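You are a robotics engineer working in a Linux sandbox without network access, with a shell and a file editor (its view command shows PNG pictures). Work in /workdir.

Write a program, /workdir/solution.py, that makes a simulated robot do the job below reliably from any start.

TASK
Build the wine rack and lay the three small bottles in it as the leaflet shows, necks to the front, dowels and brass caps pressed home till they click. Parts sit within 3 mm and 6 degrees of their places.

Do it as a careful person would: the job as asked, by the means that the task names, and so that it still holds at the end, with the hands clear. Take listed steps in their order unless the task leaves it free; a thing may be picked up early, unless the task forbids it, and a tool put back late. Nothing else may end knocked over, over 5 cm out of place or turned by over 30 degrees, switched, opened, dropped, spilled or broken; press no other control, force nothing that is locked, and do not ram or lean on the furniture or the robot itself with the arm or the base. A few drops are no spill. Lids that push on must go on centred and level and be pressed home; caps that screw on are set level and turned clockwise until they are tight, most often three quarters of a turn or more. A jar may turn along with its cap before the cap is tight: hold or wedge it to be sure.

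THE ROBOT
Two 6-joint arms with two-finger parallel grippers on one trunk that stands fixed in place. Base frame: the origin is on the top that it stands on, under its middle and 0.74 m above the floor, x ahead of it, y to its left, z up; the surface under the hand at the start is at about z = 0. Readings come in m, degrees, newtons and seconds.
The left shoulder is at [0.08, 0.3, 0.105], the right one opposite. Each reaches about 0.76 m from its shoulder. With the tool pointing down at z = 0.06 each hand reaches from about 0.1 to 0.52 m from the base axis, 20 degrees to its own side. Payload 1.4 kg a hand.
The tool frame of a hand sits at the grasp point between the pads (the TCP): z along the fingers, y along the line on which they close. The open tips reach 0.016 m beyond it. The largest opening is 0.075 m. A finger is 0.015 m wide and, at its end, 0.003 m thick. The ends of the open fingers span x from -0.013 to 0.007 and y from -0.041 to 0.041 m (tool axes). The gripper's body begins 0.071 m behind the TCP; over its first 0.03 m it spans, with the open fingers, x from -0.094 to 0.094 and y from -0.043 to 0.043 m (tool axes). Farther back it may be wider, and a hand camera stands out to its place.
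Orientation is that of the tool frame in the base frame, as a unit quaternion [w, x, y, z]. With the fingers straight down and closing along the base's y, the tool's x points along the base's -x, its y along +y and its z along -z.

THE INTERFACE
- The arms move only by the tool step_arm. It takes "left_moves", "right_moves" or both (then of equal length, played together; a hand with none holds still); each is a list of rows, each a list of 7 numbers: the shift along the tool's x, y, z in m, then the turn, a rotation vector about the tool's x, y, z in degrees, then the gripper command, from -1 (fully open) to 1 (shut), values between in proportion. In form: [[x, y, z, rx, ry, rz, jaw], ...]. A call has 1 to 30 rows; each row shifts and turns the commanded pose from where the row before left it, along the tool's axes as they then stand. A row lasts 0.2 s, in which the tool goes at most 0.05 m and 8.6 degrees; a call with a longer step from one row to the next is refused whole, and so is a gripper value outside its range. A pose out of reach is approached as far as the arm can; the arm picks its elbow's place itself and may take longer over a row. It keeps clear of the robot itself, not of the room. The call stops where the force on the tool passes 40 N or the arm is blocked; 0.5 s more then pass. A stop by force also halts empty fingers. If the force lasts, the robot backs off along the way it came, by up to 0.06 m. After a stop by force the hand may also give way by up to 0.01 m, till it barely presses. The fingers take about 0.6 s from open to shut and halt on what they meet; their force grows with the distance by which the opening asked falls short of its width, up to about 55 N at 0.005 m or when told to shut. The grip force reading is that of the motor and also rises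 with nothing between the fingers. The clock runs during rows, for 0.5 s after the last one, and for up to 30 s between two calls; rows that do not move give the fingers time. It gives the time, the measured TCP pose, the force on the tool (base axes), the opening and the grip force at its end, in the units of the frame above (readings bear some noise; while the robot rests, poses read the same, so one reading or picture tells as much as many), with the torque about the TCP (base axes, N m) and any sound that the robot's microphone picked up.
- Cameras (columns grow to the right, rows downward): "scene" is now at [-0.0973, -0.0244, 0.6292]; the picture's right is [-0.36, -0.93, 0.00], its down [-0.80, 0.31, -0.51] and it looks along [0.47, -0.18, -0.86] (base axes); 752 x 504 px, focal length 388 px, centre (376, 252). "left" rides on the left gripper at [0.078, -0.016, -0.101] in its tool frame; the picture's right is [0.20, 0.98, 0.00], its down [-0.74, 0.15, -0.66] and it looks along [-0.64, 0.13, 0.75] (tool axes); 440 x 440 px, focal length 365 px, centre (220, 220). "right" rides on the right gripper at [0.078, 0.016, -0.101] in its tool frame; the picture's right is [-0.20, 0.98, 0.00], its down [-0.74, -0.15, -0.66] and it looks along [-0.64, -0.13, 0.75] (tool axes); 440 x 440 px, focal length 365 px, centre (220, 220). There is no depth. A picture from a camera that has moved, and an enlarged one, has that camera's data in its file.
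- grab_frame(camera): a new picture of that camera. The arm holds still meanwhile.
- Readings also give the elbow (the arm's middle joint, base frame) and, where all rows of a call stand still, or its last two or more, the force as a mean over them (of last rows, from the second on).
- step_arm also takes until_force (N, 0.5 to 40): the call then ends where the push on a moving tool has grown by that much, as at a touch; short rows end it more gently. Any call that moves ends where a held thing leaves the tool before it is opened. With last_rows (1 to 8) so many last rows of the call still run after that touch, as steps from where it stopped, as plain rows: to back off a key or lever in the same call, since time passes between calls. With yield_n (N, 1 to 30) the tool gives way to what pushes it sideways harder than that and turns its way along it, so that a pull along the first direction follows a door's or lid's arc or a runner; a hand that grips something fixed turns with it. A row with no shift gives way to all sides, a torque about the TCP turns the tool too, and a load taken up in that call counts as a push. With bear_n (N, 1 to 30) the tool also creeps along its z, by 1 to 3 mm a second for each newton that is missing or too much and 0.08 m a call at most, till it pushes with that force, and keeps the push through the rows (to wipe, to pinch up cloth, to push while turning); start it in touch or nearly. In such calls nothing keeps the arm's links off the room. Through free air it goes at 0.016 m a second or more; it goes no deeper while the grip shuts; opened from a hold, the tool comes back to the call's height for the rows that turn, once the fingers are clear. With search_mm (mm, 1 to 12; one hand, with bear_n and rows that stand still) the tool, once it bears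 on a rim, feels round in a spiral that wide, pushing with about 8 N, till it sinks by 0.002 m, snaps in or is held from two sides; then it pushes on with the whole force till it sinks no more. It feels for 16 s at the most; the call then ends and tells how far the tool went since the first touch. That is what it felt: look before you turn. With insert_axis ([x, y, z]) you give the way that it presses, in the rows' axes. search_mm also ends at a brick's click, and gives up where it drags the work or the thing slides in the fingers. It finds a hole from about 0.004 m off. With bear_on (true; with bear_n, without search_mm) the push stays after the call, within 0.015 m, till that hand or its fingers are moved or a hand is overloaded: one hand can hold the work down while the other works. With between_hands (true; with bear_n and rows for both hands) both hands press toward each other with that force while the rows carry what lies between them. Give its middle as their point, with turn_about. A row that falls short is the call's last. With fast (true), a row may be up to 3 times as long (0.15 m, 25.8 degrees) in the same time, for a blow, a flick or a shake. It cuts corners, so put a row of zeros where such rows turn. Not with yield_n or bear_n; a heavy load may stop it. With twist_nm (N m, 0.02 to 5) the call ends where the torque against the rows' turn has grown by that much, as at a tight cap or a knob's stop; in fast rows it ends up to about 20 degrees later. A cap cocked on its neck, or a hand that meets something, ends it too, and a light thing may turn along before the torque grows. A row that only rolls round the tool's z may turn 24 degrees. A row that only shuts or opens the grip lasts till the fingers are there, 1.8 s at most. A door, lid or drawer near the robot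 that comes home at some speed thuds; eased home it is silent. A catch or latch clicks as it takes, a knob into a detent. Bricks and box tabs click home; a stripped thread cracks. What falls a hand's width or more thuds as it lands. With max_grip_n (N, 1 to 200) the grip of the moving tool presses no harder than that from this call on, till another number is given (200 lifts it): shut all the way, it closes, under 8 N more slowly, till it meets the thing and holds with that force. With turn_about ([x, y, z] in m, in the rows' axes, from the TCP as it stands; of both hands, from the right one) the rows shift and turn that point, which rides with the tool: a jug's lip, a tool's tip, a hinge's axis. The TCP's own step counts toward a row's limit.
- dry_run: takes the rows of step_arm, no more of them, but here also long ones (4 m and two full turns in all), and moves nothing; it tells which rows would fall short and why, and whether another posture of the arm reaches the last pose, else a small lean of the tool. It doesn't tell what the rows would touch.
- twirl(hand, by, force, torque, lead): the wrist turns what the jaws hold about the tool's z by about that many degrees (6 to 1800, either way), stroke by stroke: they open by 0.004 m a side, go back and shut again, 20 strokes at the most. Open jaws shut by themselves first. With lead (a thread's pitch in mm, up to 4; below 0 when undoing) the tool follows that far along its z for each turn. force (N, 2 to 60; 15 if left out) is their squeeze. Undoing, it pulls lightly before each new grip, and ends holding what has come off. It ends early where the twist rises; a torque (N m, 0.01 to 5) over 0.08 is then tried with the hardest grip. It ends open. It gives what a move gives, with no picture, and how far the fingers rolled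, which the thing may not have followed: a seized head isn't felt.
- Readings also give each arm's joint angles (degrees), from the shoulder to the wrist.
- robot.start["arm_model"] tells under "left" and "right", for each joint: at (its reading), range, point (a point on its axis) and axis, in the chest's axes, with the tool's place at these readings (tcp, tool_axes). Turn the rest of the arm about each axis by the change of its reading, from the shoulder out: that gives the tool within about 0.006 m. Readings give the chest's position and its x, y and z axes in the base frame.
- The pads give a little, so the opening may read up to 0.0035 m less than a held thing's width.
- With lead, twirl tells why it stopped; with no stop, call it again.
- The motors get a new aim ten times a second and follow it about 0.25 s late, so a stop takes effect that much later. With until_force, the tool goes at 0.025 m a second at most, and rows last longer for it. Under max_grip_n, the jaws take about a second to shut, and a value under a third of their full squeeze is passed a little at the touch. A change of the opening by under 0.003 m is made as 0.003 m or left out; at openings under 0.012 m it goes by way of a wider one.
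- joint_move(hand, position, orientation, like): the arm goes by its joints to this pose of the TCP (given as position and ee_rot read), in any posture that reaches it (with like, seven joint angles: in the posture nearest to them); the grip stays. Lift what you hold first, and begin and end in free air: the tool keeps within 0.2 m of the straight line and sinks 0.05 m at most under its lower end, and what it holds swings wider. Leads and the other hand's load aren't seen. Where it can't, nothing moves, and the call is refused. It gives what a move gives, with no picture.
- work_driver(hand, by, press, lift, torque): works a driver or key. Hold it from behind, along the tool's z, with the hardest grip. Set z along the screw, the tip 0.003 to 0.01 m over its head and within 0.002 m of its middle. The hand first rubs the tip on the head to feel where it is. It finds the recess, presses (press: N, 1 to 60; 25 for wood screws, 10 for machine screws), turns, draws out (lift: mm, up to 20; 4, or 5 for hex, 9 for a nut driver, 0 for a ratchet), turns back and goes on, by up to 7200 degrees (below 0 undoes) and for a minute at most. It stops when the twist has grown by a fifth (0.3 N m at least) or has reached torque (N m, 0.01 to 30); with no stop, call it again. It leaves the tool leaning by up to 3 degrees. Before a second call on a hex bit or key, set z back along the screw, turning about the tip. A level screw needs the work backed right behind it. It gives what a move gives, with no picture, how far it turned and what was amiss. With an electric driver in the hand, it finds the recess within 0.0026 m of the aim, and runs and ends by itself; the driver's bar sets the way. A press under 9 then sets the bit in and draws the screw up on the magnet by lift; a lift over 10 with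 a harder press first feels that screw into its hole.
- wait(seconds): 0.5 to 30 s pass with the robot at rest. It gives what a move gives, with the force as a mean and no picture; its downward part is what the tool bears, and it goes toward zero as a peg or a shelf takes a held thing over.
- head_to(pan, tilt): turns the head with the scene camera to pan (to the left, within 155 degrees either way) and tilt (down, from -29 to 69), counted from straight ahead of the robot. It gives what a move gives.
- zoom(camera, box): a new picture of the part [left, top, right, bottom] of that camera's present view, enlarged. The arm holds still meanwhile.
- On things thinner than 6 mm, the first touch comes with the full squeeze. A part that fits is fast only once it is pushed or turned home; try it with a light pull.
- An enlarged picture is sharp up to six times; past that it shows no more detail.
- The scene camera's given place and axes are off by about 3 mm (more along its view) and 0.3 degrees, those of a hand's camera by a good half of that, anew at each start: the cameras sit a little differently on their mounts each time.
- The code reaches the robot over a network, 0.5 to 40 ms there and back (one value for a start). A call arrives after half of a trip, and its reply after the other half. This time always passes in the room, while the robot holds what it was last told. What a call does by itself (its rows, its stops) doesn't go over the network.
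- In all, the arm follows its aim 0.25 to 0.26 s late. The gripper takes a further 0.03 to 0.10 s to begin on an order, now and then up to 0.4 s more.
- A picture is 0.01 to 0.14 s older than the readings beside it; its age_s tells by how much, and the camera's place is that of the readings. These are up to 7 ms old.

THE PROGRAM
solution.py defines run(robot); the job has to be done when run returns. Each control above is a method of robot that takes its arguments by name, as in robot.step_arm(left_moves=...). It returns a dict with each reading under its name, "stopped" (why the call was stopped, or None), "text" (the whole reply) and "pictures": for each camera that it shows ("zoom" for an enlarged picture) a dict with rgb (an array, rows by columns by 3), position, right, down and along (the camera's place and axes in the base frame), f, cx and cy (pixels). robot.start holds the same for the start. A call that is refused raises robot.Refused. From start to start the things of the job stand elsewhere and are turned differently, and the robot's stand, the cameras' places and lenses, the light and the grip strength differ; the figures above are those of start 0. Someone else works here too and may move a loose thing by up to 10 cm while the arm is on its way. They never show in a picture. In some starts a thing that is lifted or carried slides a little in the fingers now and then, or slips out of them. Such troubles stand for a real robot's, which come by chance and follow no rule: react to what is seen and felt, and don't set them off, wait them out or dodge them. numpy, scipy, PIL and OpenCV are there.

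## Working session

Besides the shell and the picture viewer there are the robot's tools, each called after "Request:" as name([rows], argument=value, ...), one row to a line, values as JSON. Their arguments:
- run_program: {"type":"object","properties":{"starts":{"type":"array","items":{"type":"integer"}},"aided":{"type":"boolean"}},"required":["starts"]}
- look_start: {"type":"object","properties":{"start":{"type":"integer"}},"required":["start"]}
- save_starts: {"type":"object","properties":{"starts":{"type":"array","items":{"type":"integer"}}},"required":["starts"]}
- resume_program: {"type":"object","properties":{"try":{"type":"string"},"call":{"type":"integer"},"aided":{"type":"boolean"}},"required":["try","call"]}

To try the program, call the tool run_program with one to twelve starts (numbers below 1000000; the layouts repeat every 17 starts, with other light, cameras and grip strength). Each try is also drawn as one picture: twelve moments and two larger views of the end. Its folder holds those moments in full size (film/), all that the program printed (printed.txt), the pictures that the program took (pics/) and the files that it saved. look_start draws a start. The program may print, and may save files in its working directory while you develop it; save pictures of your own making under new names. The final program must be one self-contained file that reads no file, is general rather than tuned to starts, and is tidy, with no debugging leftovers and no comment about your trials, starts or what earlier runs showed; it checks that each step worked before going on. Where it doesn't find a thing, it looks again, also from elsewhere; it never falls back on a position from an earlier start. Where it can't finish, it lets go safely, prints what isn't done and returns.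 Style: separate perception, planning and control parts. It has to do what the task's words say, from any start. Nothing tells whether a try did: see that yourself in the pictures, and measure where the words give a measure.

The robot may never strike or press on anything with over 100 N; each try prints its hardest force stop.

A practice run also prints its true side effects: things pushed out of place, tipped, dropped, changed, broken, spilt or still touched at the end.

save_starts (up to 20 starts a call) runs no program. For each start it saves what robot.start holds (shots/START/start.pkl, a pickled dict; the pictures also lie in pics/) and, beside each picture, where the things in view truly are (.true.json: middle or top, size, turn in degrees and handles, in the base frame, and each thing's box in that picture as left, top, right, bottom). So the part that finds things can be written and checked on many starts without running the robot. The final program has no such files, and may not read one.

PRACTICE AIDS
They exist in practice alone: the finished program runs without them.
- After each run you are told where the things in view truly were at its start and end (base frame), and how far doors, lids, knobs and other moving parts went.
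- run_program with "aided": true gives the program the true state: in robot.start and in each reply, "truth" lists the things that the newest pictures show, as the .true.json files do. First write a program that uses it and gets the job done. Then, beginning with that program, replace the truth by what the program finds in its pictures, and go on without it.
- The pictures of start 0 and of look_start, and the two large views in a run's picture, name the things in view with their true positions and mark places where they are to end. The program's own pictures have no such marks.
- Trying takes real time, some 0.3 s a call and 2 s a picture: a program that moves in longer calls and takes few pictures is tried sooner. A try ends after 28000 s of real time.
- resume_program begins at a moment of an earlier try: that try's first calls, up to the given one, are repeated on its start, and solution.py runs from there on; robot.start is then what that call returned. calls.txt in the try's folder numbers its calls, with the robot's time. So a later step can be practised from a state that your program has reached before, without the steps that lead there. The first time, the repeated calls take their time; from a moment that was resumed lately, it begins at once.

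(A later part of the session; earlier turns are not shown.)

```bash
cd /workdir; ls; wc -l src/*
```

```text
__pycache__
dev
layouts.txt
mont.py
pics
runs
shots
solution.py
src
start0
   244 src/10_geometry.py
   165 src/20_models.py
   168 src/30_pictures.py
   235 src/40_belief.py
   117 src/50_search.py
   205 src/55_bench.py
   279 src/60_plan.py
   217 src/70_arm.py
    55 src/75_eyes.py
   244 src/80_skills.py
   119 src/90_job.py
  2048 total
```

```bash
cd /workdir; ls runs | tail; cat runs/015_start6/dev.txt | cut -c1-220 | head -150
```

```text
012_start29
012_start30
012_start31
012_start32
012_start33
013_start6
013_start7
014_start6
015_start6
015_start7
1 1s  survey
19 12s   look scene f1000 n0 cpu0.0 
20 33s   survey: lost [] 
20 33s  calibrate
23 37s   look right f364 n9 cpu0.2 leaflet 0.96 d[-1.  -0.1  1.5]
26 40s   look right f364 n13 cpu0.2 
29 46s   look right f364 n9 cpu0.1 
34 52s   look left f364 n13 cpu0.2 
37 56s   look left f364 n15 cpu0.2 
37 56s   calibrate: left off [-1.2 -0.3  0.2  1.1 -0.3  4.1] cam [-2.3 -0.4  0.7] right off [-2.  -0.4  2.3  3.5 -0.9  2. ] cam [-0.4  0.5 -1.3]
37 56s  == advance 0 cpu 18 merlot [-1.1 -3.9 -0.2] rose [-1.6 -4.  -0.1]
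37 56s  grip dowel3[214  30  35] hold(right lean 14 x 0 z 37 slack 9 cost 0.1 head 75)
42 67s   look right f364 n14 cpu0.1 
45 72s    close: F [-3.3 -7.8  0.8] gap 10.5 tool [213.8  30.9  47.8]
47 73s   look right f364 n14 cpu0.1 dowel3 0.78 d[ 0.1  0.8 -0.2]
47 73s   check_load: inhand [ 1.5  0.4 37.9] lean 16.0 roll 0.3 
47 73s  fit right place(dowel -95 -60)
50 77s    look right f364 n10 cpu0.1 dowel3 0.81 d[1.2 1.4 1.2]
50 77s    check_load: inhand [ 1.6  0.4 37.8] lean 16.1 roll 0.2 
50 77s   thread right place(dowel -95 -60) 
52 78s     look right f872 n6 cpu0.1 parts_board 0.27|dowel3 0.89 d[0.4 0.5 0.3]
52 78s     check_load: inhand [ 1.9  0.2 37.6] lean 15.7 roll 0.0 
53 78s    look scene f1918 n9 cpu0.1 dowel3 0.91 d[-0.5 -0.5  0.7]
57 82s     aim: off 0.5 F [-2.   0.9  3.3] gap 10.5 dowel3 at [-96.3 -60.9  21.2] ax [0.7 0.8] 
58 85s     land: F [-0.8  1.3  6.1] gap 10.5 dowel3 at [-95.1 -60.2  11.7] ax [-0.3  0.2] 
59 86s     push: 5 F [1.6 0.  8.7] gap 10.5 dowel3 at [-94.5 -60.1   8.6] ax [-0.5  0.1] 
60 88s     push: 11 F [-1.4 -0.9 12.9] gap 10.5 dowel3 at [-93.4 -59.8   6. ] ax [-0.9 -0. ] 
61 89s     !! heard: snap
61 89s     push: 17 F [-0.2  0.3 18.5] gap 10.5 dowel3 at [-91.4 -59.1   1. ] ax [-1.5 -0.3] 
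61 89s    seat: F [-0.2  0.3 18.5] gap 10.5 dowel3 at [-91.4 -59.1   1. ] ax [-1.5 -0.3] 
65 93s   look right f364 n11 cpu0.1 
65 93s   fit: dowel3 at [-94.3 -60.2   3.2] ax [-1.6  0.1]  plinth err [ 1.  -2.2  0. ]
65 93s  == advance 1 cpu 20 merlot [-1.2 -4.  -0.2] rose [-1.7 -4.1 -0.1]
65 93s  grip dowel0[214  92  35] hold(right lean 14 x 0 z 37 slack 9 cost 0.4 head 75)
68 97s   look right f364 n13 cpu0.1 dowel1 0.54
71 101s    close: F [-3.4 -8.8  0.2] gap 10.5 tool [213.8  91.5  45.2]
73 103s   look right f364 n12 cpu0.1 dowel0 0.79 d[ 0.   0.5 -0.8]
73 103s   check_load: inhand [-0.1  0.1 35.9] lean 15.0 roll 0.0 
73 103s  fit right place(dowel -95 60)
76 107s    look right f364 n9 cpu0.1 dowel0 0.90 d[0.8 0.8 0.6]
76 107s    check_load: inhand [-0.1  0.2 35.9] lean 14.9 roll 0.0 
76 107s   thread right place(dowel -95 60) 
78 109s     look right f886 n4 cpu0.0 plinth 0.90|dowel0 0.91
78 109s     check_load: inhand [-0.3  0.2 36. ] lean 15.3 roll -0.1 
79 109s    look scene f1918 n4 cpu0.0 bottle_board 0.49|plinth 0.94|chardonnay 0.97|dowel3 0.90
80 110s     aim: off 0.7 F [-0.3  1.9  3.5] gap 10.5 dowel0 at [-96.6  58.7  20.7] ax [-0.3  0.3] 
81 112s     land: F [-0.8  1.7  5.2] gap 10.5 dowel0 at [-96.1  59.6  11.2] ax [-1.3 -0.1] 
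82 114s     push: 5 F [ 0.6 -0.3 10.7] gap 10.5 dowel0 at [-95.2  59.7   6.6] ax [-0.9  0.1] 
83 116s     !! heard: snap
83 116s     push: 11 F [ 0.4  0.2 10.3] gap 10.5 dowel0 at [-94.2  59.5   2.2] ax [-0.9  0.1] 
83 116s    seat: F [ 0.4  0.2 10.3] gap 10.5 dowel0 at [-94.2  59.5   2.2] ax [-0.9  0.1] 
87 119s   look right f364 n8 cpu0.1 
87 119s   fit: dowel0 at [-95.7  59.6   3. ] ax [-0.9  0.1]  plinth err [ 1.  -2.4  0.1]
87 119s  == advance 2 cpu 21 rose [-1.8 -3.7 -0. ]
87 119s  grip dowel1[214 154  35] hold(right lean 14 x 0 z 37 slack 9 cost 0.8 head 74)
90 124s   look right f364 n11 cpu0.1 
93 128s    close: F [ 3.4  8.6 -0.8] gap 10.5 tool [213.9 152.6  48.3]
95 130s   look right f364 n11 cpu0.1 dowel1 0.81 d[0.8 0.2 1.6]
95 130s   check_load: inhand [-0.9  0.2 38.4] lean 14.1 roll -0.1 err [ 2.7 -1.1 -1.3]
95 130s  fit right place(dowel 95 -60)
98 134s    look right f364 n8 cpu0.1 dowel1 0.87 d[-2.   0.6 -0.6]
98 134s    check_load: inhand [-0.7  0.2 38.4] lean 14.0 roll -0.1 err [ 1.9 -1.2 -1.2]
98 134s   thread right place(dowel 95 -60) 
100 135s     look right f901 n4 cpu0.0 plinth 0.91|dowel1 0.78 d[-0.   0.3  0.5]
100 135s     check_load: inhand [-0.5  0.2 38.2] lean 13.8 roll -0.0 err [ 1.4 -1.3 -1.2]
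101 135s    look scene f1918 n1 cpu0.0 plinth 0.93
101 135s     aim: off 0.3 F [-2.4  0.1  2.6] gap 10.5 dowel1 at [ 94.7 -61.7  22. ] ax [0.  0.3] err [ 1.3 -1.3 -1.2]
102 138s     land: F [-2.2 -0.5  4.8] gap 10.5 dowel1 at [ 94.8 -60.5  12.3] ax [-0.4 -1.5] err [ 1.5 -1.7 -1. ]
103 139s     push: 5 F [ 0.   2.4 10.7] gap 10.5 dowel1 at [ 94.8 -60.4   7.5] ax [-0.3 -1.2] err [ 1.5 -1.9 -1.8]
104 141s     !! heard: snap
104 141s     push: 11 F [-1.9  1.  11.1] gap 10.5 dowel1 at [ 96.6 -59.9   2.6] ax [-0.7 -0.8] err [-0.  -2.9 -1.6]
104 141s    seat: F [-1.9  1.  11.1] gap 10.5 dowel1 at [ 96.6 -59.9   2.6] ax [-0.7 -0.8] err [-0.  -2.9 -1.6]
108 145s   look right f364 n9 cpu0.1 
108 145s   fit: dowel1 at [ 94.4 -60.8   3.2] ax [-0.1 -1.2] err [ 1.8 -1.5 -1. ] plinth err [ 1.  -2.4  0. ]
108 145s  == advance 3 cpu 22 top_neck [ 2.1 -3.4 -0.1] rose [-1.7 -3.7 -0.1]
108 145s  grip dowel2[214 216  35] hold(left lean 14 x 0 z 37 slack 9 cost 0.6 head 0)
113 153s   look left f364 n11 cpu0.1 
115 157s    close: F [-0.2  1.6  3.7] gap 10.5 tool [213.3 216.5  46.6]
117 159s   look left f364 n10 cpu0.1 dowel2 0.74
117 159s   check_load: inhand [-1.2  0.1 35.9] lean 14.9 roll 0.2 err [ 3.2 -2.  -0.7]
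117 159s  fit left place(dowel 95 60)
120 164s    look left f364 n6 cpu0.1 dowel2 0.73 d[-2.3  2.3 -7.1]
120 164s    check_load: inhand [-1.3  0.1 36. ] lean 14.9 roll 0.2 err [ 0.9 -2.8 -0.8]
120 164s   thread left place(dowel 95 60) 
121 165s    **  Blocked the arm fell short
121 165s  recover
124 168s   **  Blocked the arm fell short
124 168s  Traceback (most recent call last):
  File "solution.py", line 2034, in work
    if not self.advance():
           ~~~~~~~~~~~~^^
  File "solution.py", line 2159, in advance
    return _advance(self)
  File "solution.py", line 2019, in advance
    if self.carry(part, [home], place):
       ~~~~~~~~~~^^^^^^^^^^^^^^^^^^^^^
  File "solution.py", line 1983, in carry
    self.skills.fit(arm, place)
    ~~~~~~~~~~~~~~~^^^^^^^^^^^^
  File "solution.py", line 2088, in g
    try: r = f(self, *a, **k)
             ~^^^^^^^^^^^^^^^
  File "solution.py", line 1846, in fit
    self.thread(arm, place, spin)
    ~~~~~~~~~~~^^^^^^^^^^^^^^^^^^
  File "solution.py", line 2088, in g
    try: r = f(self, *a, **k)
             ~^^^^^^^^^^^^^^^
  File "solution.py", line 1874, in thread
    arm.glide(tool(6 * MM), 0.05)
    ~~~~~~~~~^^^^^^^^^^^^^^^^^^^^
  File "solution.py", line 1573, in glide
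    self.follow(self.straight(T, speed), **options)
    ~~~~~~~~~~~^^^^^^^^^^^^^^^^^^^^^^^^^^^^^^^^^^^^
  File "solution.py", line 1541, in follow
    raise Blocked("the arm fell short")
<run_path>.Blocked: the arm fell short

During handling of the above exception, another exception occurred:

Traceback (most recent call last):
  File "solution.py", line 2179, in run
    _run(Proxy())
    ~~~~^^^^^^^^^
  File "solution.py", line 2048, in run
    job.work()
    ~~~~~~~~^^
  File "solution.py", line 2039, in work
    self.recover()
    ~~~~~~~~~~~~^^
  File "solution.py", line 2088, in g
    try: r = f(self, *a, **k)
             ~^^^^^^^^^^^^^^^
  File "solution.py", line 2026, in recover
    self.skills.rise(arm)
    ~~~~~~~~~~~~~~~~^^^^^
  File "solution.py", line 1808, in rise
    return arm.glide(above(arm.tool, height), 0.08)
           ~~~~~~~~~^^^^^^^^^^^^^^^^^^^^^^^^^^^^^^^
  File "solution.py", line 1573, in glide
    self.follow(self.straight(T, speed), **options)
    ~~~~~~~~~~~^^^^^^^^^^^^^^^^^^^^^^^^^^^^^^^^^^^^
  File "solution.py", line 1541, in follow
    raise Blocked("the arm fell short")
<run_path>.Blocked: the arm fell short
```

```bash
cd /workdir; cat src/20_models.py src/70_arm.py
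```

```text
# ======================================================================================
# Models: the kit, the leaflet's plan and the robot's build
# ======================================================================================

def slab(length, width, height, holes=()):
    x = length / 2
    return Bar([(-x, 0), (x, 0), (x, height), (-x, height)], width, [(-x, x, height)], holes)


def rail(height, notches, depth, radius):
    top = [(110, 20)] + ([(70, 20), (70, height)] if height > 20 else [])
    half = np.arccos(1 - depth / radius)
    boxes, edge = [(-110, 110, min(20, height - depth))], 70 if height > 20 else 110
    for x in notches:
        top += [(x + radius * np.sin(a), height - depth + radius * (1 - np.cos(a))) for a in np.linspace(half, -half, 9)]
        boxes.append((x + radius * np.sin(half), edge, height))
        edge = x - radius * np.sin(half)
    boxes.append((-70 if height > 20 else -110, edge, height))
    top += ([(-70, height), (-70, 20)] if height > 20 else []) + [(-110, 20)]
    return Bar([(-110, 0), (110, 0)] + top, 24, boxes, [(-95, 0, 20, 6.5), (95, 0, 20, 6.5)])


CORNERS = [(x, y) for y in (60, -60) for x in (-95, 95)]
DOME = [(10.3 * np.cos(a) ** 0.93, 14.5 + 7.5 * np.sin(a) ** 0.93, 0) for a in np.linspace(0, np.pi / 2, 7)[:-1]]
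BOTTLE = Turned([(0, 0, 0), (23.5, 0, 0.3), (26, 3, 0), (26, 19, 0.6), (26, 26, 0.6), (26, 78.5, 0.6), (26, 89.5, 0.6),
                 (26, 114, 0), (12, 140, 0), (12, 152.5, 1), (12, 190, 0.6), (0, 190, 0)],
                [(26, 2, 114), (19, 113, 127), (12, 126, 190)])
SHAPES = {
    "leaflet": slab(2, 420, 297),
    "parts board": Group((slab(290, 250, 9), np.eye(4)),
                         (slab(24, 222, 15, [(0, y, 15, 7) for y in (-93, -31, 31, 93)]), shift(-123 * MM, 0, 9 * MM))),
    "bottle board": Group((slab(290, 250, 9), np.eye(4)), (slab(24, 230, 30), shift(-19 * MM, 0, 9 * MM)),
                          (slab(24, 230, 19), shift(101 * MM, 0, 9 * MM))),
    "plinth": slab(230, 160, 16, [(x, y, 16, 6.3) for x, y in CORNERS]),
    "low back rail": rail(20, [37, -37], 13, 27),
    "low neck rail": rail(32, [37, -37], 11, 13),
    "top back rail": rail(20, [0], 13, 27),
    "top neck rail": rail(32, [0], 11, 13),
    "dowel": Turned([(0, 0, 0), (4.4, 0, 0.5), (5.9, 1.5, 0), (5.9, 46.5, 0), (4.4, 48, 0.5), (0, 48, 0)], [(5.9, 1, 47)]),
    "post": Turned([(0, 0, 0), (12, 0, 1), (12, 49.7, 0.7), (6, 49.7, 0.4), (6, 81.1, 0.2), (4.1, 83, 0.4), (0, 83, 0)],
                   [(12, 0, 49.7), (6, 49, 82)]),
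    "cap": Turned([(0, 0, 0), (10.3, 0, 1), *DOME, (0, 22, 0)], [(10.3, 0, 15), (7, 14, 20)]),
    "rose": BOTTLE, "chardonnay": BOTTLE, "merlot": BOTTLE,
}
BOARDS = ["parts board", "bottle board"]
RAILS = ["low back rail", "low neck rail", "top back rail", "top neck rail"]
BOTTLES = ["rose", "chardonnay", "merlot"]
FIXTURES = ["leaflet"] + BOARDS
KIT = FIXTURES + ["plinth"] + BOTTLES + RAILS + 4 * ["cap"] + 4 * ["post"] + 4 * ["dowel"]


class Place:
    """A part's place in the plinth's frame, whose y points to the back, and the places of the pegs that it goes over."""

    def __init__(self, kind, x, y, z, pegs=()):
        self.kind, self.pegs, self.part = kind, pegs, None
        self.local = shift(x * MM, y * MM, z * MM) @ turn(EX, np.pi / 2 * (kind in BOTTLES))
        self.clicks = kind in ("dowel", "cap")
        self.mouths = np.array([(-95, 0, 0), (95, 0, 0)] if kind in RAILS else [(0, 0, 0)]) * MM


def leaflet():
    """The steps of the leaflet, each a list of places."""
    dowels = [Place("dowel", x, y, 4) for x, y in CORNERS]
    posts = [Place("post", x, y, 36, [dowel]) for (x, y), dowel in zip(CORNERS, dowels)]
    return [dowels,
            [Place("low back rail", 0, 60, 16, dowels[:2]), Place("low neck rail", 0, -60, 16, dowels[2:])],
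            [Place("rose", -37, 95, 49), Place("chardonnay", 37, 95, 49)],
            posts,
            [Place("top back rail", 0, 60, 86, posts[:2]), Place("top neck rail", 0, -60, 86, posts[2:])],
            [Place("cap", x, y, 106, [post]) for (x, y), post in zip(CORNERS, posts)],
            [Place("merlot", 0, 95, 119)]]


# The boards' seats for parts
SLOTS = {"dowel": ("parts board", [shift(-123 * MM, y * MM, 11 * MM) for y in (-93, -31, 31, 93)]),
         **{kind: ("bottle board", [shift(135 * MM, y * MM, 43 * MM) @ turn(EY, -np.pi / 2) for y in (-80, 0, 80)]) for kind in BOTTLES}}

# What things can rest on: x from, x to, half the width and the height, in mm
TOPS = {"parts board": [(-145, 145, 125, 9)], "bottle board": [(-145, 145, 125, 9), (-31, 150, 115, 17)], "plinth": [(-115, 115, 80, 16)]}

# Colours against the table's (log brightness, red over green, green over blue), their spreads, and where they show (mm)
WOOD = (-0.15, 0.16, 0.33), (0.6, 0.11, 0.18)
CAPSULE = [(0, 0, z) for z in (162, 171, 180)]
LOOKS = {
    "leaflet": ((0.3, 0.01, 0.06), (0.3, 0.08, 0.13), [(0, y, z) for y in (-185, -40, 40, 185) for z in (20, 50)]),
    "parts board": (*WOOD, [(x, y, 9) for x in (-140, -95, -50) for y in (-115, -60, 0, 60, 115)]),
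    "bottle board": (*WOOD, [(x, y, 9) for x in (-140, -95, -50) for y in (-115, -60, 0, 60, 115)]),
    "plinth": ((0.33, 0.01, 0.06), (0.22, 0.08, 0.13), [(x, y, 16) for x in (-105, 0, 105) for y in (-45, 0, 45)]),
    **{kind: ((-0.9, 0.3, 0.2), (0.65, 0.15, 0.22), [(x, 0, 9) for x in (-102, -65, 0, 65, 102)]) for kind in RAILS},
    "rose": ((0, 0.37, -0.13), (0.5, 0.15, 0.15), CAPSULE),
    "chardonnay": ((-0.14, 0.12, 1.0), (0.5, 0.12, 0.35), CAPSULE),
    "merlot": ((-0.85, 1.05, -0.13), (0.7, 0.35, 0.25), CAPSULE),
    "cap": ((-0.7, 0.25, 1.0), (0.9, 0.22, 0.45), [(0, 0, z) for z in (2, 7, 12)]),
    "post": (*WOOD, [(0, 0, z) for z in (8, 25, 45, 75)]),
    "dowel": (*WOOD, [(0, 0, z) for z in (8, 24, 40)]),
}
BOTTLE_WEIGHT = 3.0
DRAG, DRAG_RADIUS = 8.0, 0.125
WORK_AREA = np.array([(0.05, -0.66), (0.56, 0.40)])

SIDE = {"left": 1.0, "right": -1.0}
JOINT_LOW = np.array([-148, -88, 2, -88, 2, -118]) * DEG
JOINT_HIGH = np.array([173, 118, 175, 88, 178, 118]) * DEG
FINGER_SECTIONS = [(15.7, -5.85, 6.05, 0.1, 2.8), (-11.4, -29.4, 6.3, 0.8, 7.45), (-40, -51.4, 6.4, 2.7, 19.2),
                   (-48, -68, 6.5, 3, 25), (-56, -97, 6.5, 3, 26)]
FINGERS = {1: Loft(FINGER_SECTIONS, 2), -1: Loft([(z, a, b, -d, -c) for z, a, b, c, d in FINGER_SECTIONS], 2)}
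PALM = Shape(np.array([[(-97, -42, -85), (7, 42, -54)], [(-72, -28, -140), (-16, 28, -85)]]) * MM)
HAND_CAMERA = Shape(np.array([[(68, -27, -124), (98, 27, -92)], [(-16, -20, -124), (80, 20, -110)]]) * MM)
FULL_GAP = 75 * MM

# Joint angles in which an arm waits, and the way from there out of the scene camera's sight
PARKED = {"left": np.array([0, -20, 100, 70, 90, 0]) * DEG, "right": np.array([-30, -10, 90, 65, 90, 0]) * DEG}
ASIDE = {"left": [], "right": list(np.array([[-95, 0, 80, 60, 90, 0], [-95, 50, 30, 70, 90, 0]]) * DEG)}


def forward(hand, q):
    """The tool's pose at joint angles q, with a point on each joint's axis and the axes."""
    s = SIDE[hand]
    points = np.array([(60, 300, 64), (80, 300, 105), (80, 300, 369), (325, 300, 429), (325, 300, 355), (325, 300, 319.7)])
    points = points * [MM, s * MM, MM]
    axes = np.array([-s * EZ, EY, EY, EY, s * EX, s * EZ])
    T = np.eye(4)
    for j, angle in enumerate(q - np.array([0, 0, 90, 90, 90, 0]) * DEG):
        R = rot(axes[j], angle)
        T = T @ pose(R, points[j] - R @ points[j])
        points[j], axes[j] = apply(T, points[j]), T[:3, :3] @ axes[j]
    return T @ pose(np.diag([-1.0, 1, -1]), (0.281, 0.3 * s, 0.1887)), points, axes


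def inverse(hand, T):
    """The joint angles that put the tool at T, or None beyond the arm's length."""
    s = SIDE[hand]
    wrist = T[:3, 3] - 0.1663 * T[:3, 2] - 0.044 * T[:3, 0] - (0.06, 0.3 * s, 0.105)
    azimuth = bearing(wrist)
    R = rot(EZ, -azimuth) @ T[:3, :3]
    roll, pitch = np.arcsin(np.clip(R[1, 2], -1, 1)), np.arctan2(-R[0, 2], -R[2, 2])
    spin = bearing(-(rot(EY, pitch) @ rot(EX, roll)).T @ R[:, 0])
    r, h = np.hypot(wrist[0], wrist[1]) - 0.02 + 0.074 * np.sin(pitch), wrist[2] + 0.074 * np.cos(pitch)
    upper, fore = 0.264, np.hypot(0.245, 0.06)
    c = (r * r + h * h - upper ** 2 - fore ** 2) / (2 * upper * fore)
    if abs(c) > 1:
        return None
    bend = np.arccos(c)
    shoulder = np.arctan2(r, h) - np.arctan2(fore * np.sin(bend), upper + fore * np.cos(bend))
    elbow = bend + np.arctan2(0.06, 0.245)
    return np.array([-s * azimuth, shoulder, elbow, pitch + np.pi - shoulder - elbow, np.pi / 2 + s * roll, s * spin])


def joint_room(q):
    return -np.inf if q is None else min((q - JOINT_LOW).min(), (JOINT_HIGH - q).min())


def weight_torques(hand, q):
    T, points, axes = forward(hand, q)
    centres = np.array([points[0], points[1:3].mean(0), points[2:4].mean(0), points[4], points[5], apply(T, (-0.035, 0, -0.095))])
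    weights = 9.81 * np.array([0, 1.2, 1.0, 0.45, 0.35, 0.6])
    return np.array([np.cross(weights[j:] @ (centres[j:] - points[j]), -EZ) @ axes[j] for j in range(6)])


def tool_turn(heading, lean):
    """The fingers point down and lean forward along the heading; the jaws close level."""
    return pose(rot(EZ, heading) @ rot(EY, -lean) @ np.diag([-1.0, 1, -1]))


# ======================================================================================
# Control: one arm, with its joints' friction and play made up for
# ======================================================================================

class Blocked(Exception):
    """A move was stopped before its end."""


def eased(count):
    """Shares of a way for count rows, gentle at both ends."""
    speed = np.minimum(np.minimum(np.arange(count) + 0.6, np.arange(count)[::-1] + 0.4), 2.6)
    return np.cumsum(speed) / speed.sum()


def jaw_for(gap):
    return float(np.clip(1 - 2 * gap / FULL_GAP, -1, 1))


class Arm:
    """Moves one arm through link angles; the command leads each joint by what its friction and play take."""
    STIFFNESS = np.array([80, 80, 80, 10, 10, 10])
    PLAY = np.array([0.2, 0.04, 0.04, 0.06, 0.1, 0.1]) * DEG
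    SLACK = np.array([0.08, 0.08, 0.08, 0.12, 0.12, 0.15]) * DEG

    def __init__(self, robot, hand, linkage):
        self.robot, self.hand, self.linkage = robot, hand, linkage
        self.jaw, self.squeeze, self.clicked = -1.0, 200, False
        self.load, self.width, self.weight = None, 0.0, 0.0
        self.bias, self.way, self.stiction = np.zeros(6), np.zeros(6), np.array([0.47, 0.55, 0.55, 0.5, 0.62, 0.7]) * DEG
        self.read(robot.start)
        self.command, self.anchored = self.motors.copy(), False

    @property
    def angles(self):
        return self.linkage.angles

    @property
    def tool(self):
        return self.linkage.pose

    def read(self, reply, before=None):
        w, *xyz = reply[self.hand + "_ee_rot"]
        self.gap, self.motors = reply[self.hand + "_finger_gap"], np.delete(reply[self.hand + "_joint angles"], 2) * DEG
        self.clicked |= any(line.startswith("heard") and ("snap" in line or "click" in line) for line in reply["text"].splitlines())
        self.sense(pose(Rotation.from_quat([*xyz, w]).as_matrix(), reply[self.hand + "_position"]), before)

    def sense(self, reading, before=None):
        """Takes the joints from a reading of the tool's pose; within their play the links stay where they were before."""
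        angles = inverse(self.hand, reading)
        self.reading, self.motors = reading, self.motors if angles is None else angles
        before = next(a for a in (before, self.angles, self.motors) if a is not None)
        self.linkage.update(np.clip(before, self.motors - self.PLAY, self.motors + self.PLAY), self.gap)

    def effects(self, points, angles):
        """How points that ride with the tool (three rows each) and then its turn follow the joints."""
        T, joints, axes = forward(self.hand, angles)
        return np.concatenate([np.cross(axes, p - joints).T for p in apply(T, points)] + [axes.T])

    def give(self, point, wrench, angles):
        """By how much the commands must lead the joints for a force through a point of the tool and a torque (room axes)."""
        return self.effects([point], angles).T @ wrench / self.STIFFNESS

    def lags(self, angles):
        """How far the commands lead the motors to carry the load, and how much farther to move them."""
        droop = self.give(np.zeros(3), self.weight * np.eye(6)[2], angles)
        return self.bias + droop, self.stiction + 0.12 * np.abs(weight_torques(self.hand, angles) / self.STIFFNESS - droop)

    def anchor(self):
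        """Sets the robot's own commanded pose, which the rows build on, to the one kept here."""
        T = forward(self.hand, self.command)[0]
        *xyz, w = Rotation.from_matrix(T[:3, :3]).as_quat()
        try:
            self.read(self.robot.joint_move(hand=self.hand, position=T[:3, 3].tolist(), orientation=[w, *xyz],
                                            like=np.insert(self.command / DEG, 2, 0).tolist()))
            self.anchored = True
        except self.robot.Refused:
            self.anchored = False

    def send(self, commands, jaws=None, before=None, **options):
        """Plays joint commands as rows."""
        if not self.anchored:
            self.anchor()
        rows, last = [], self.command
        for command, jaw in zip(commands, np.broadcast_to(self.jaw if jaws is None else jaws, len(commands))):
            command = np.clip(command, JOINT_LOW - DEG, JOINT_HIGH + DEG)
            for count in range(1, 200):
                poses = [forward(self.hand, last + (command - last) * k / count)[0] for k in range(count + 1)]
                steps = np.array([untwist(inv(A) @ B) for A, B in zip(poses, poses[1:])])
                if norm(steps[:, :3]).max() < 0.049 and norm(steps[:, 3:]).max() < 8.5 * DEG:
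                    break
            rows += [([*step[:3], *step[3:] / DEG, float(jaw)], last + (command - last) * (k + 1) / count)
                     for k, step in enumerate(steps)]
            last = command
        for first in range(0, len(rows), 30):
            batch = rows[first:first + 30]
            reply = self.robot.step_arm(**{self.hand + "_moves": [row for row, _ in batch]}, max_grip_n=self.squeeze, **options)
            self.command, self.jaw = batch[-1][1], batch[-1][0][6]
            self.read(reply, before)
            if reply["stopped"] or first + 30 >= len(rows) and np.abs(self.command - self.motors)[:3].max() > 14 * DEG:
                self.command, self.anchored = self.motors + self.lags(self.angles)[0], False
                self.way = np.zeros(6)
                raise Blocked(reply["stopped"] or "the arm fell short")

    def lead(self, path):
        """The commands that take the links along a path of angles."""
        commands, command, links = [], self.command.copy(), self.angles.copy()
        far = np.abs(np.array(path) - links).max(0) > 0.8 * DEG
        for target in path:
            error, (droop, friction) = target - links, self.lags(target)
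            onward = error * self.way > 0
            moving = (np.abs(error) > self.SLACK) | onward
            self.way = np.where(moving, np.sign(error), self.way)
            fresh = target + droop + self.way * (friction + self.PLAY - 0.08 * DEG * ~far)
            command = np.where(onward & ~far, command + error, np.where(moving, fresh, command))
            links = np.where(moving, target, links)
            commands.append(command)
        return commands

    def follow(self, path, rest=1, jaw=None, free=True):
        """Follows a path of link angles; in free air the joints that moved show their lag."""
        start, motors, commands = self.angles, self.motors, self.lead(path)
        self.send(commands + commands[-1:] * rest, jaw, path[-5] if len(path) > 5 else start)
        if free:
            droop, friction = self.lags(self.angles)
            surplus = self.command - self.motors - droop - self.way * friction
            if np.abs(surplus).max() > 3 * DEG:
                self.command, self.anchored, self.way = self.motors + droop, False, np.zeros(6)
                raise Blocked("the arm fell short")
            moved = (np.abs(self.motors - motors) > 0.5 * DEG) & (np.abs(path[-1] - path[len(path) // 2 - 1]) > 0.3 * DEG)
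            self.bias += 0.2 * moved * np.clip(surplus, -0.6 * DEG, 0.6 * DEG)
            self.stiction += 0.08 * moved * self.way * np.clip(surplus, -0.4 * DEG, 0.4 * DEG)

    def sweep(self, legs, pace=1.0, **options):
        """Goes along legs, each a list of link angles, straight in the joints and slowing between the legs."""
        path = [self.angles]
        for leg in legs:
            corners = np.array([path[-1], *leg])
            fine = np.concatenate([np.linspace(a, b, 4, endpoint=False) for a, b in zip(corners, corners[1:])] + [corners[-1:]])
            way = [forward(self.hand, angles)[0] for angles in fine]
            steps = np.array([untwist(inv(A) @ B) for A, B in zip(way, way[1:])])
            rows = np.r_[0, np.cumsum(np.maximum(norm(steps[:, :3]) / 0.04, norm(steps[:, 3:]) / (7 * DEG)) / pace + 1e-6)]
            shares = eased(int(rows[-1] + min(rows[-1] + 1, 3)))
            path += list(np.transpose([np.interp(shares * rows[-1], rows, joint) for joint in fine.T]))
        self.follow(path[1:], **options)

    def reach(self, T):
        angles = self.linkage.solve(T)
        if joint_room(angles) < -1.5 * DEG:
            raise Blocked("out of reach")
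        return angles

    def straight(self, T, speed):
        """The link angles, row by row, of a straight way to the tool pose T."""
        start = self.tool
        step = untwist(inv(start) @ T)
        rows = max(norm(step[:3]), 0.15 * norm(step[3:])) / (0.2 * speed)
        return [self.reach(blend(start, T, k)) for k in eased(int(rows + min(rows + 1, 2)))]

    def glide(self, T, speed=0.06, **options):
        self.follow(self.straight(T, speed), **options)

    def aim(self, T, points, within, landing=True, tries=5):
        """Trims the joints, the wrist's above all, till the points are right above their places at T.

        For a landing they are to be where the shoulder alone would lower them to these; gives its turn for that.
        """
        for attempt in range(tries + 1):
            error, G = self.reach(T) - self.angles, self.effects(points, self.angles)
            heights = np.zeros(len(G), bool)
            heights[2:-3:3] = True
            down = G[:, 1] / G[heights, 1].mean() if landing else heights
            across = G - np.outer(down, G[heights].mean(0))
            across *= np.r_[np.tile([1, 1, 0.5], len(points)), [0.02] * 3][:, None]
            left = (across @ error).reshape(-1, 3)
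            off = norm(left[:-1]).max()
            if off < within and norm(left[-1]) < 0.02 * 2 * DEG or attempt == tries:
                return (G[heights] @ error).mean() / G[heights, 1].mean(), off
            effort = np.array([0.2, 10, 0.35, 0.02, 0.02, 0.005]) * np.where(error * self.way < 0, 1.5, 1)
            change = np.linalg.lstsq(np.r_[across, np.diag(effort)], np.r_[left.ravel(), np.zeros(6)], rcond=None)[0]
            change[np.abs(change) < self.SLACK] = 0
            if change.any():
                self.follow([self.angles + change])

    def land(self, drop, depth):
        """Lowers the tool by this turn of the shoulder, then goes straight on by that depth."""
        touch = self.angles + drop * np.eye(6)[1]
        deep = self.reach(shift(z=-depth) @ self.linkage.at(touch))
        extra = np.eye(6)[1] * 0.3 * DEG
        self.follow([*np.linspace(self.angles, touch + extra, 4)[1:], *np.linspace(touch + extra, deep + extra, 4)], free=False)

    def push(self, T, point, force, rows=4):
        """Heads for T and presses down through a point of the tool, as the joints' springs need it."""
        give, (droop, friction) = self.give(point, -force * np.eye(6)[2], self.angles), self.lags(self.angles)
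        goal = self.reach(T) + droop + give + friction * np.eye(6)[1]
        self.way = np.zeros(6)
        self.send([*np.linspace(self.command, goal, rows + 1)[1:], goal])

    def haul(self, T, point, wrench, speed):
        """Goes straight to T against a drag that takes this force through a point of the tool and this torque."""
        path = self.straight(T, speed)
        commands = [command + self.give(point, wrench, angles) for command, angles in zip(self.lead(path), path)]
        self.way = np.zeros(6)
        self.send([*np.linspace(self.command, commands[0], 4)[1:], *commands[1:], commands[-1]])

    def relax(self):
        """Stops pushing on anything."""
        still, self.way = self.motors + self.lags(self.angles)[0], np.zeros(6)
        self.send([(self.command + still) / 2, still])

    def open(self, gap):
        self.send([self.command] * 3, jaw_for(gap))

    def close(self, force):
        self.squeeze = force
        self.send([self.command] * 3, 1.0)
```

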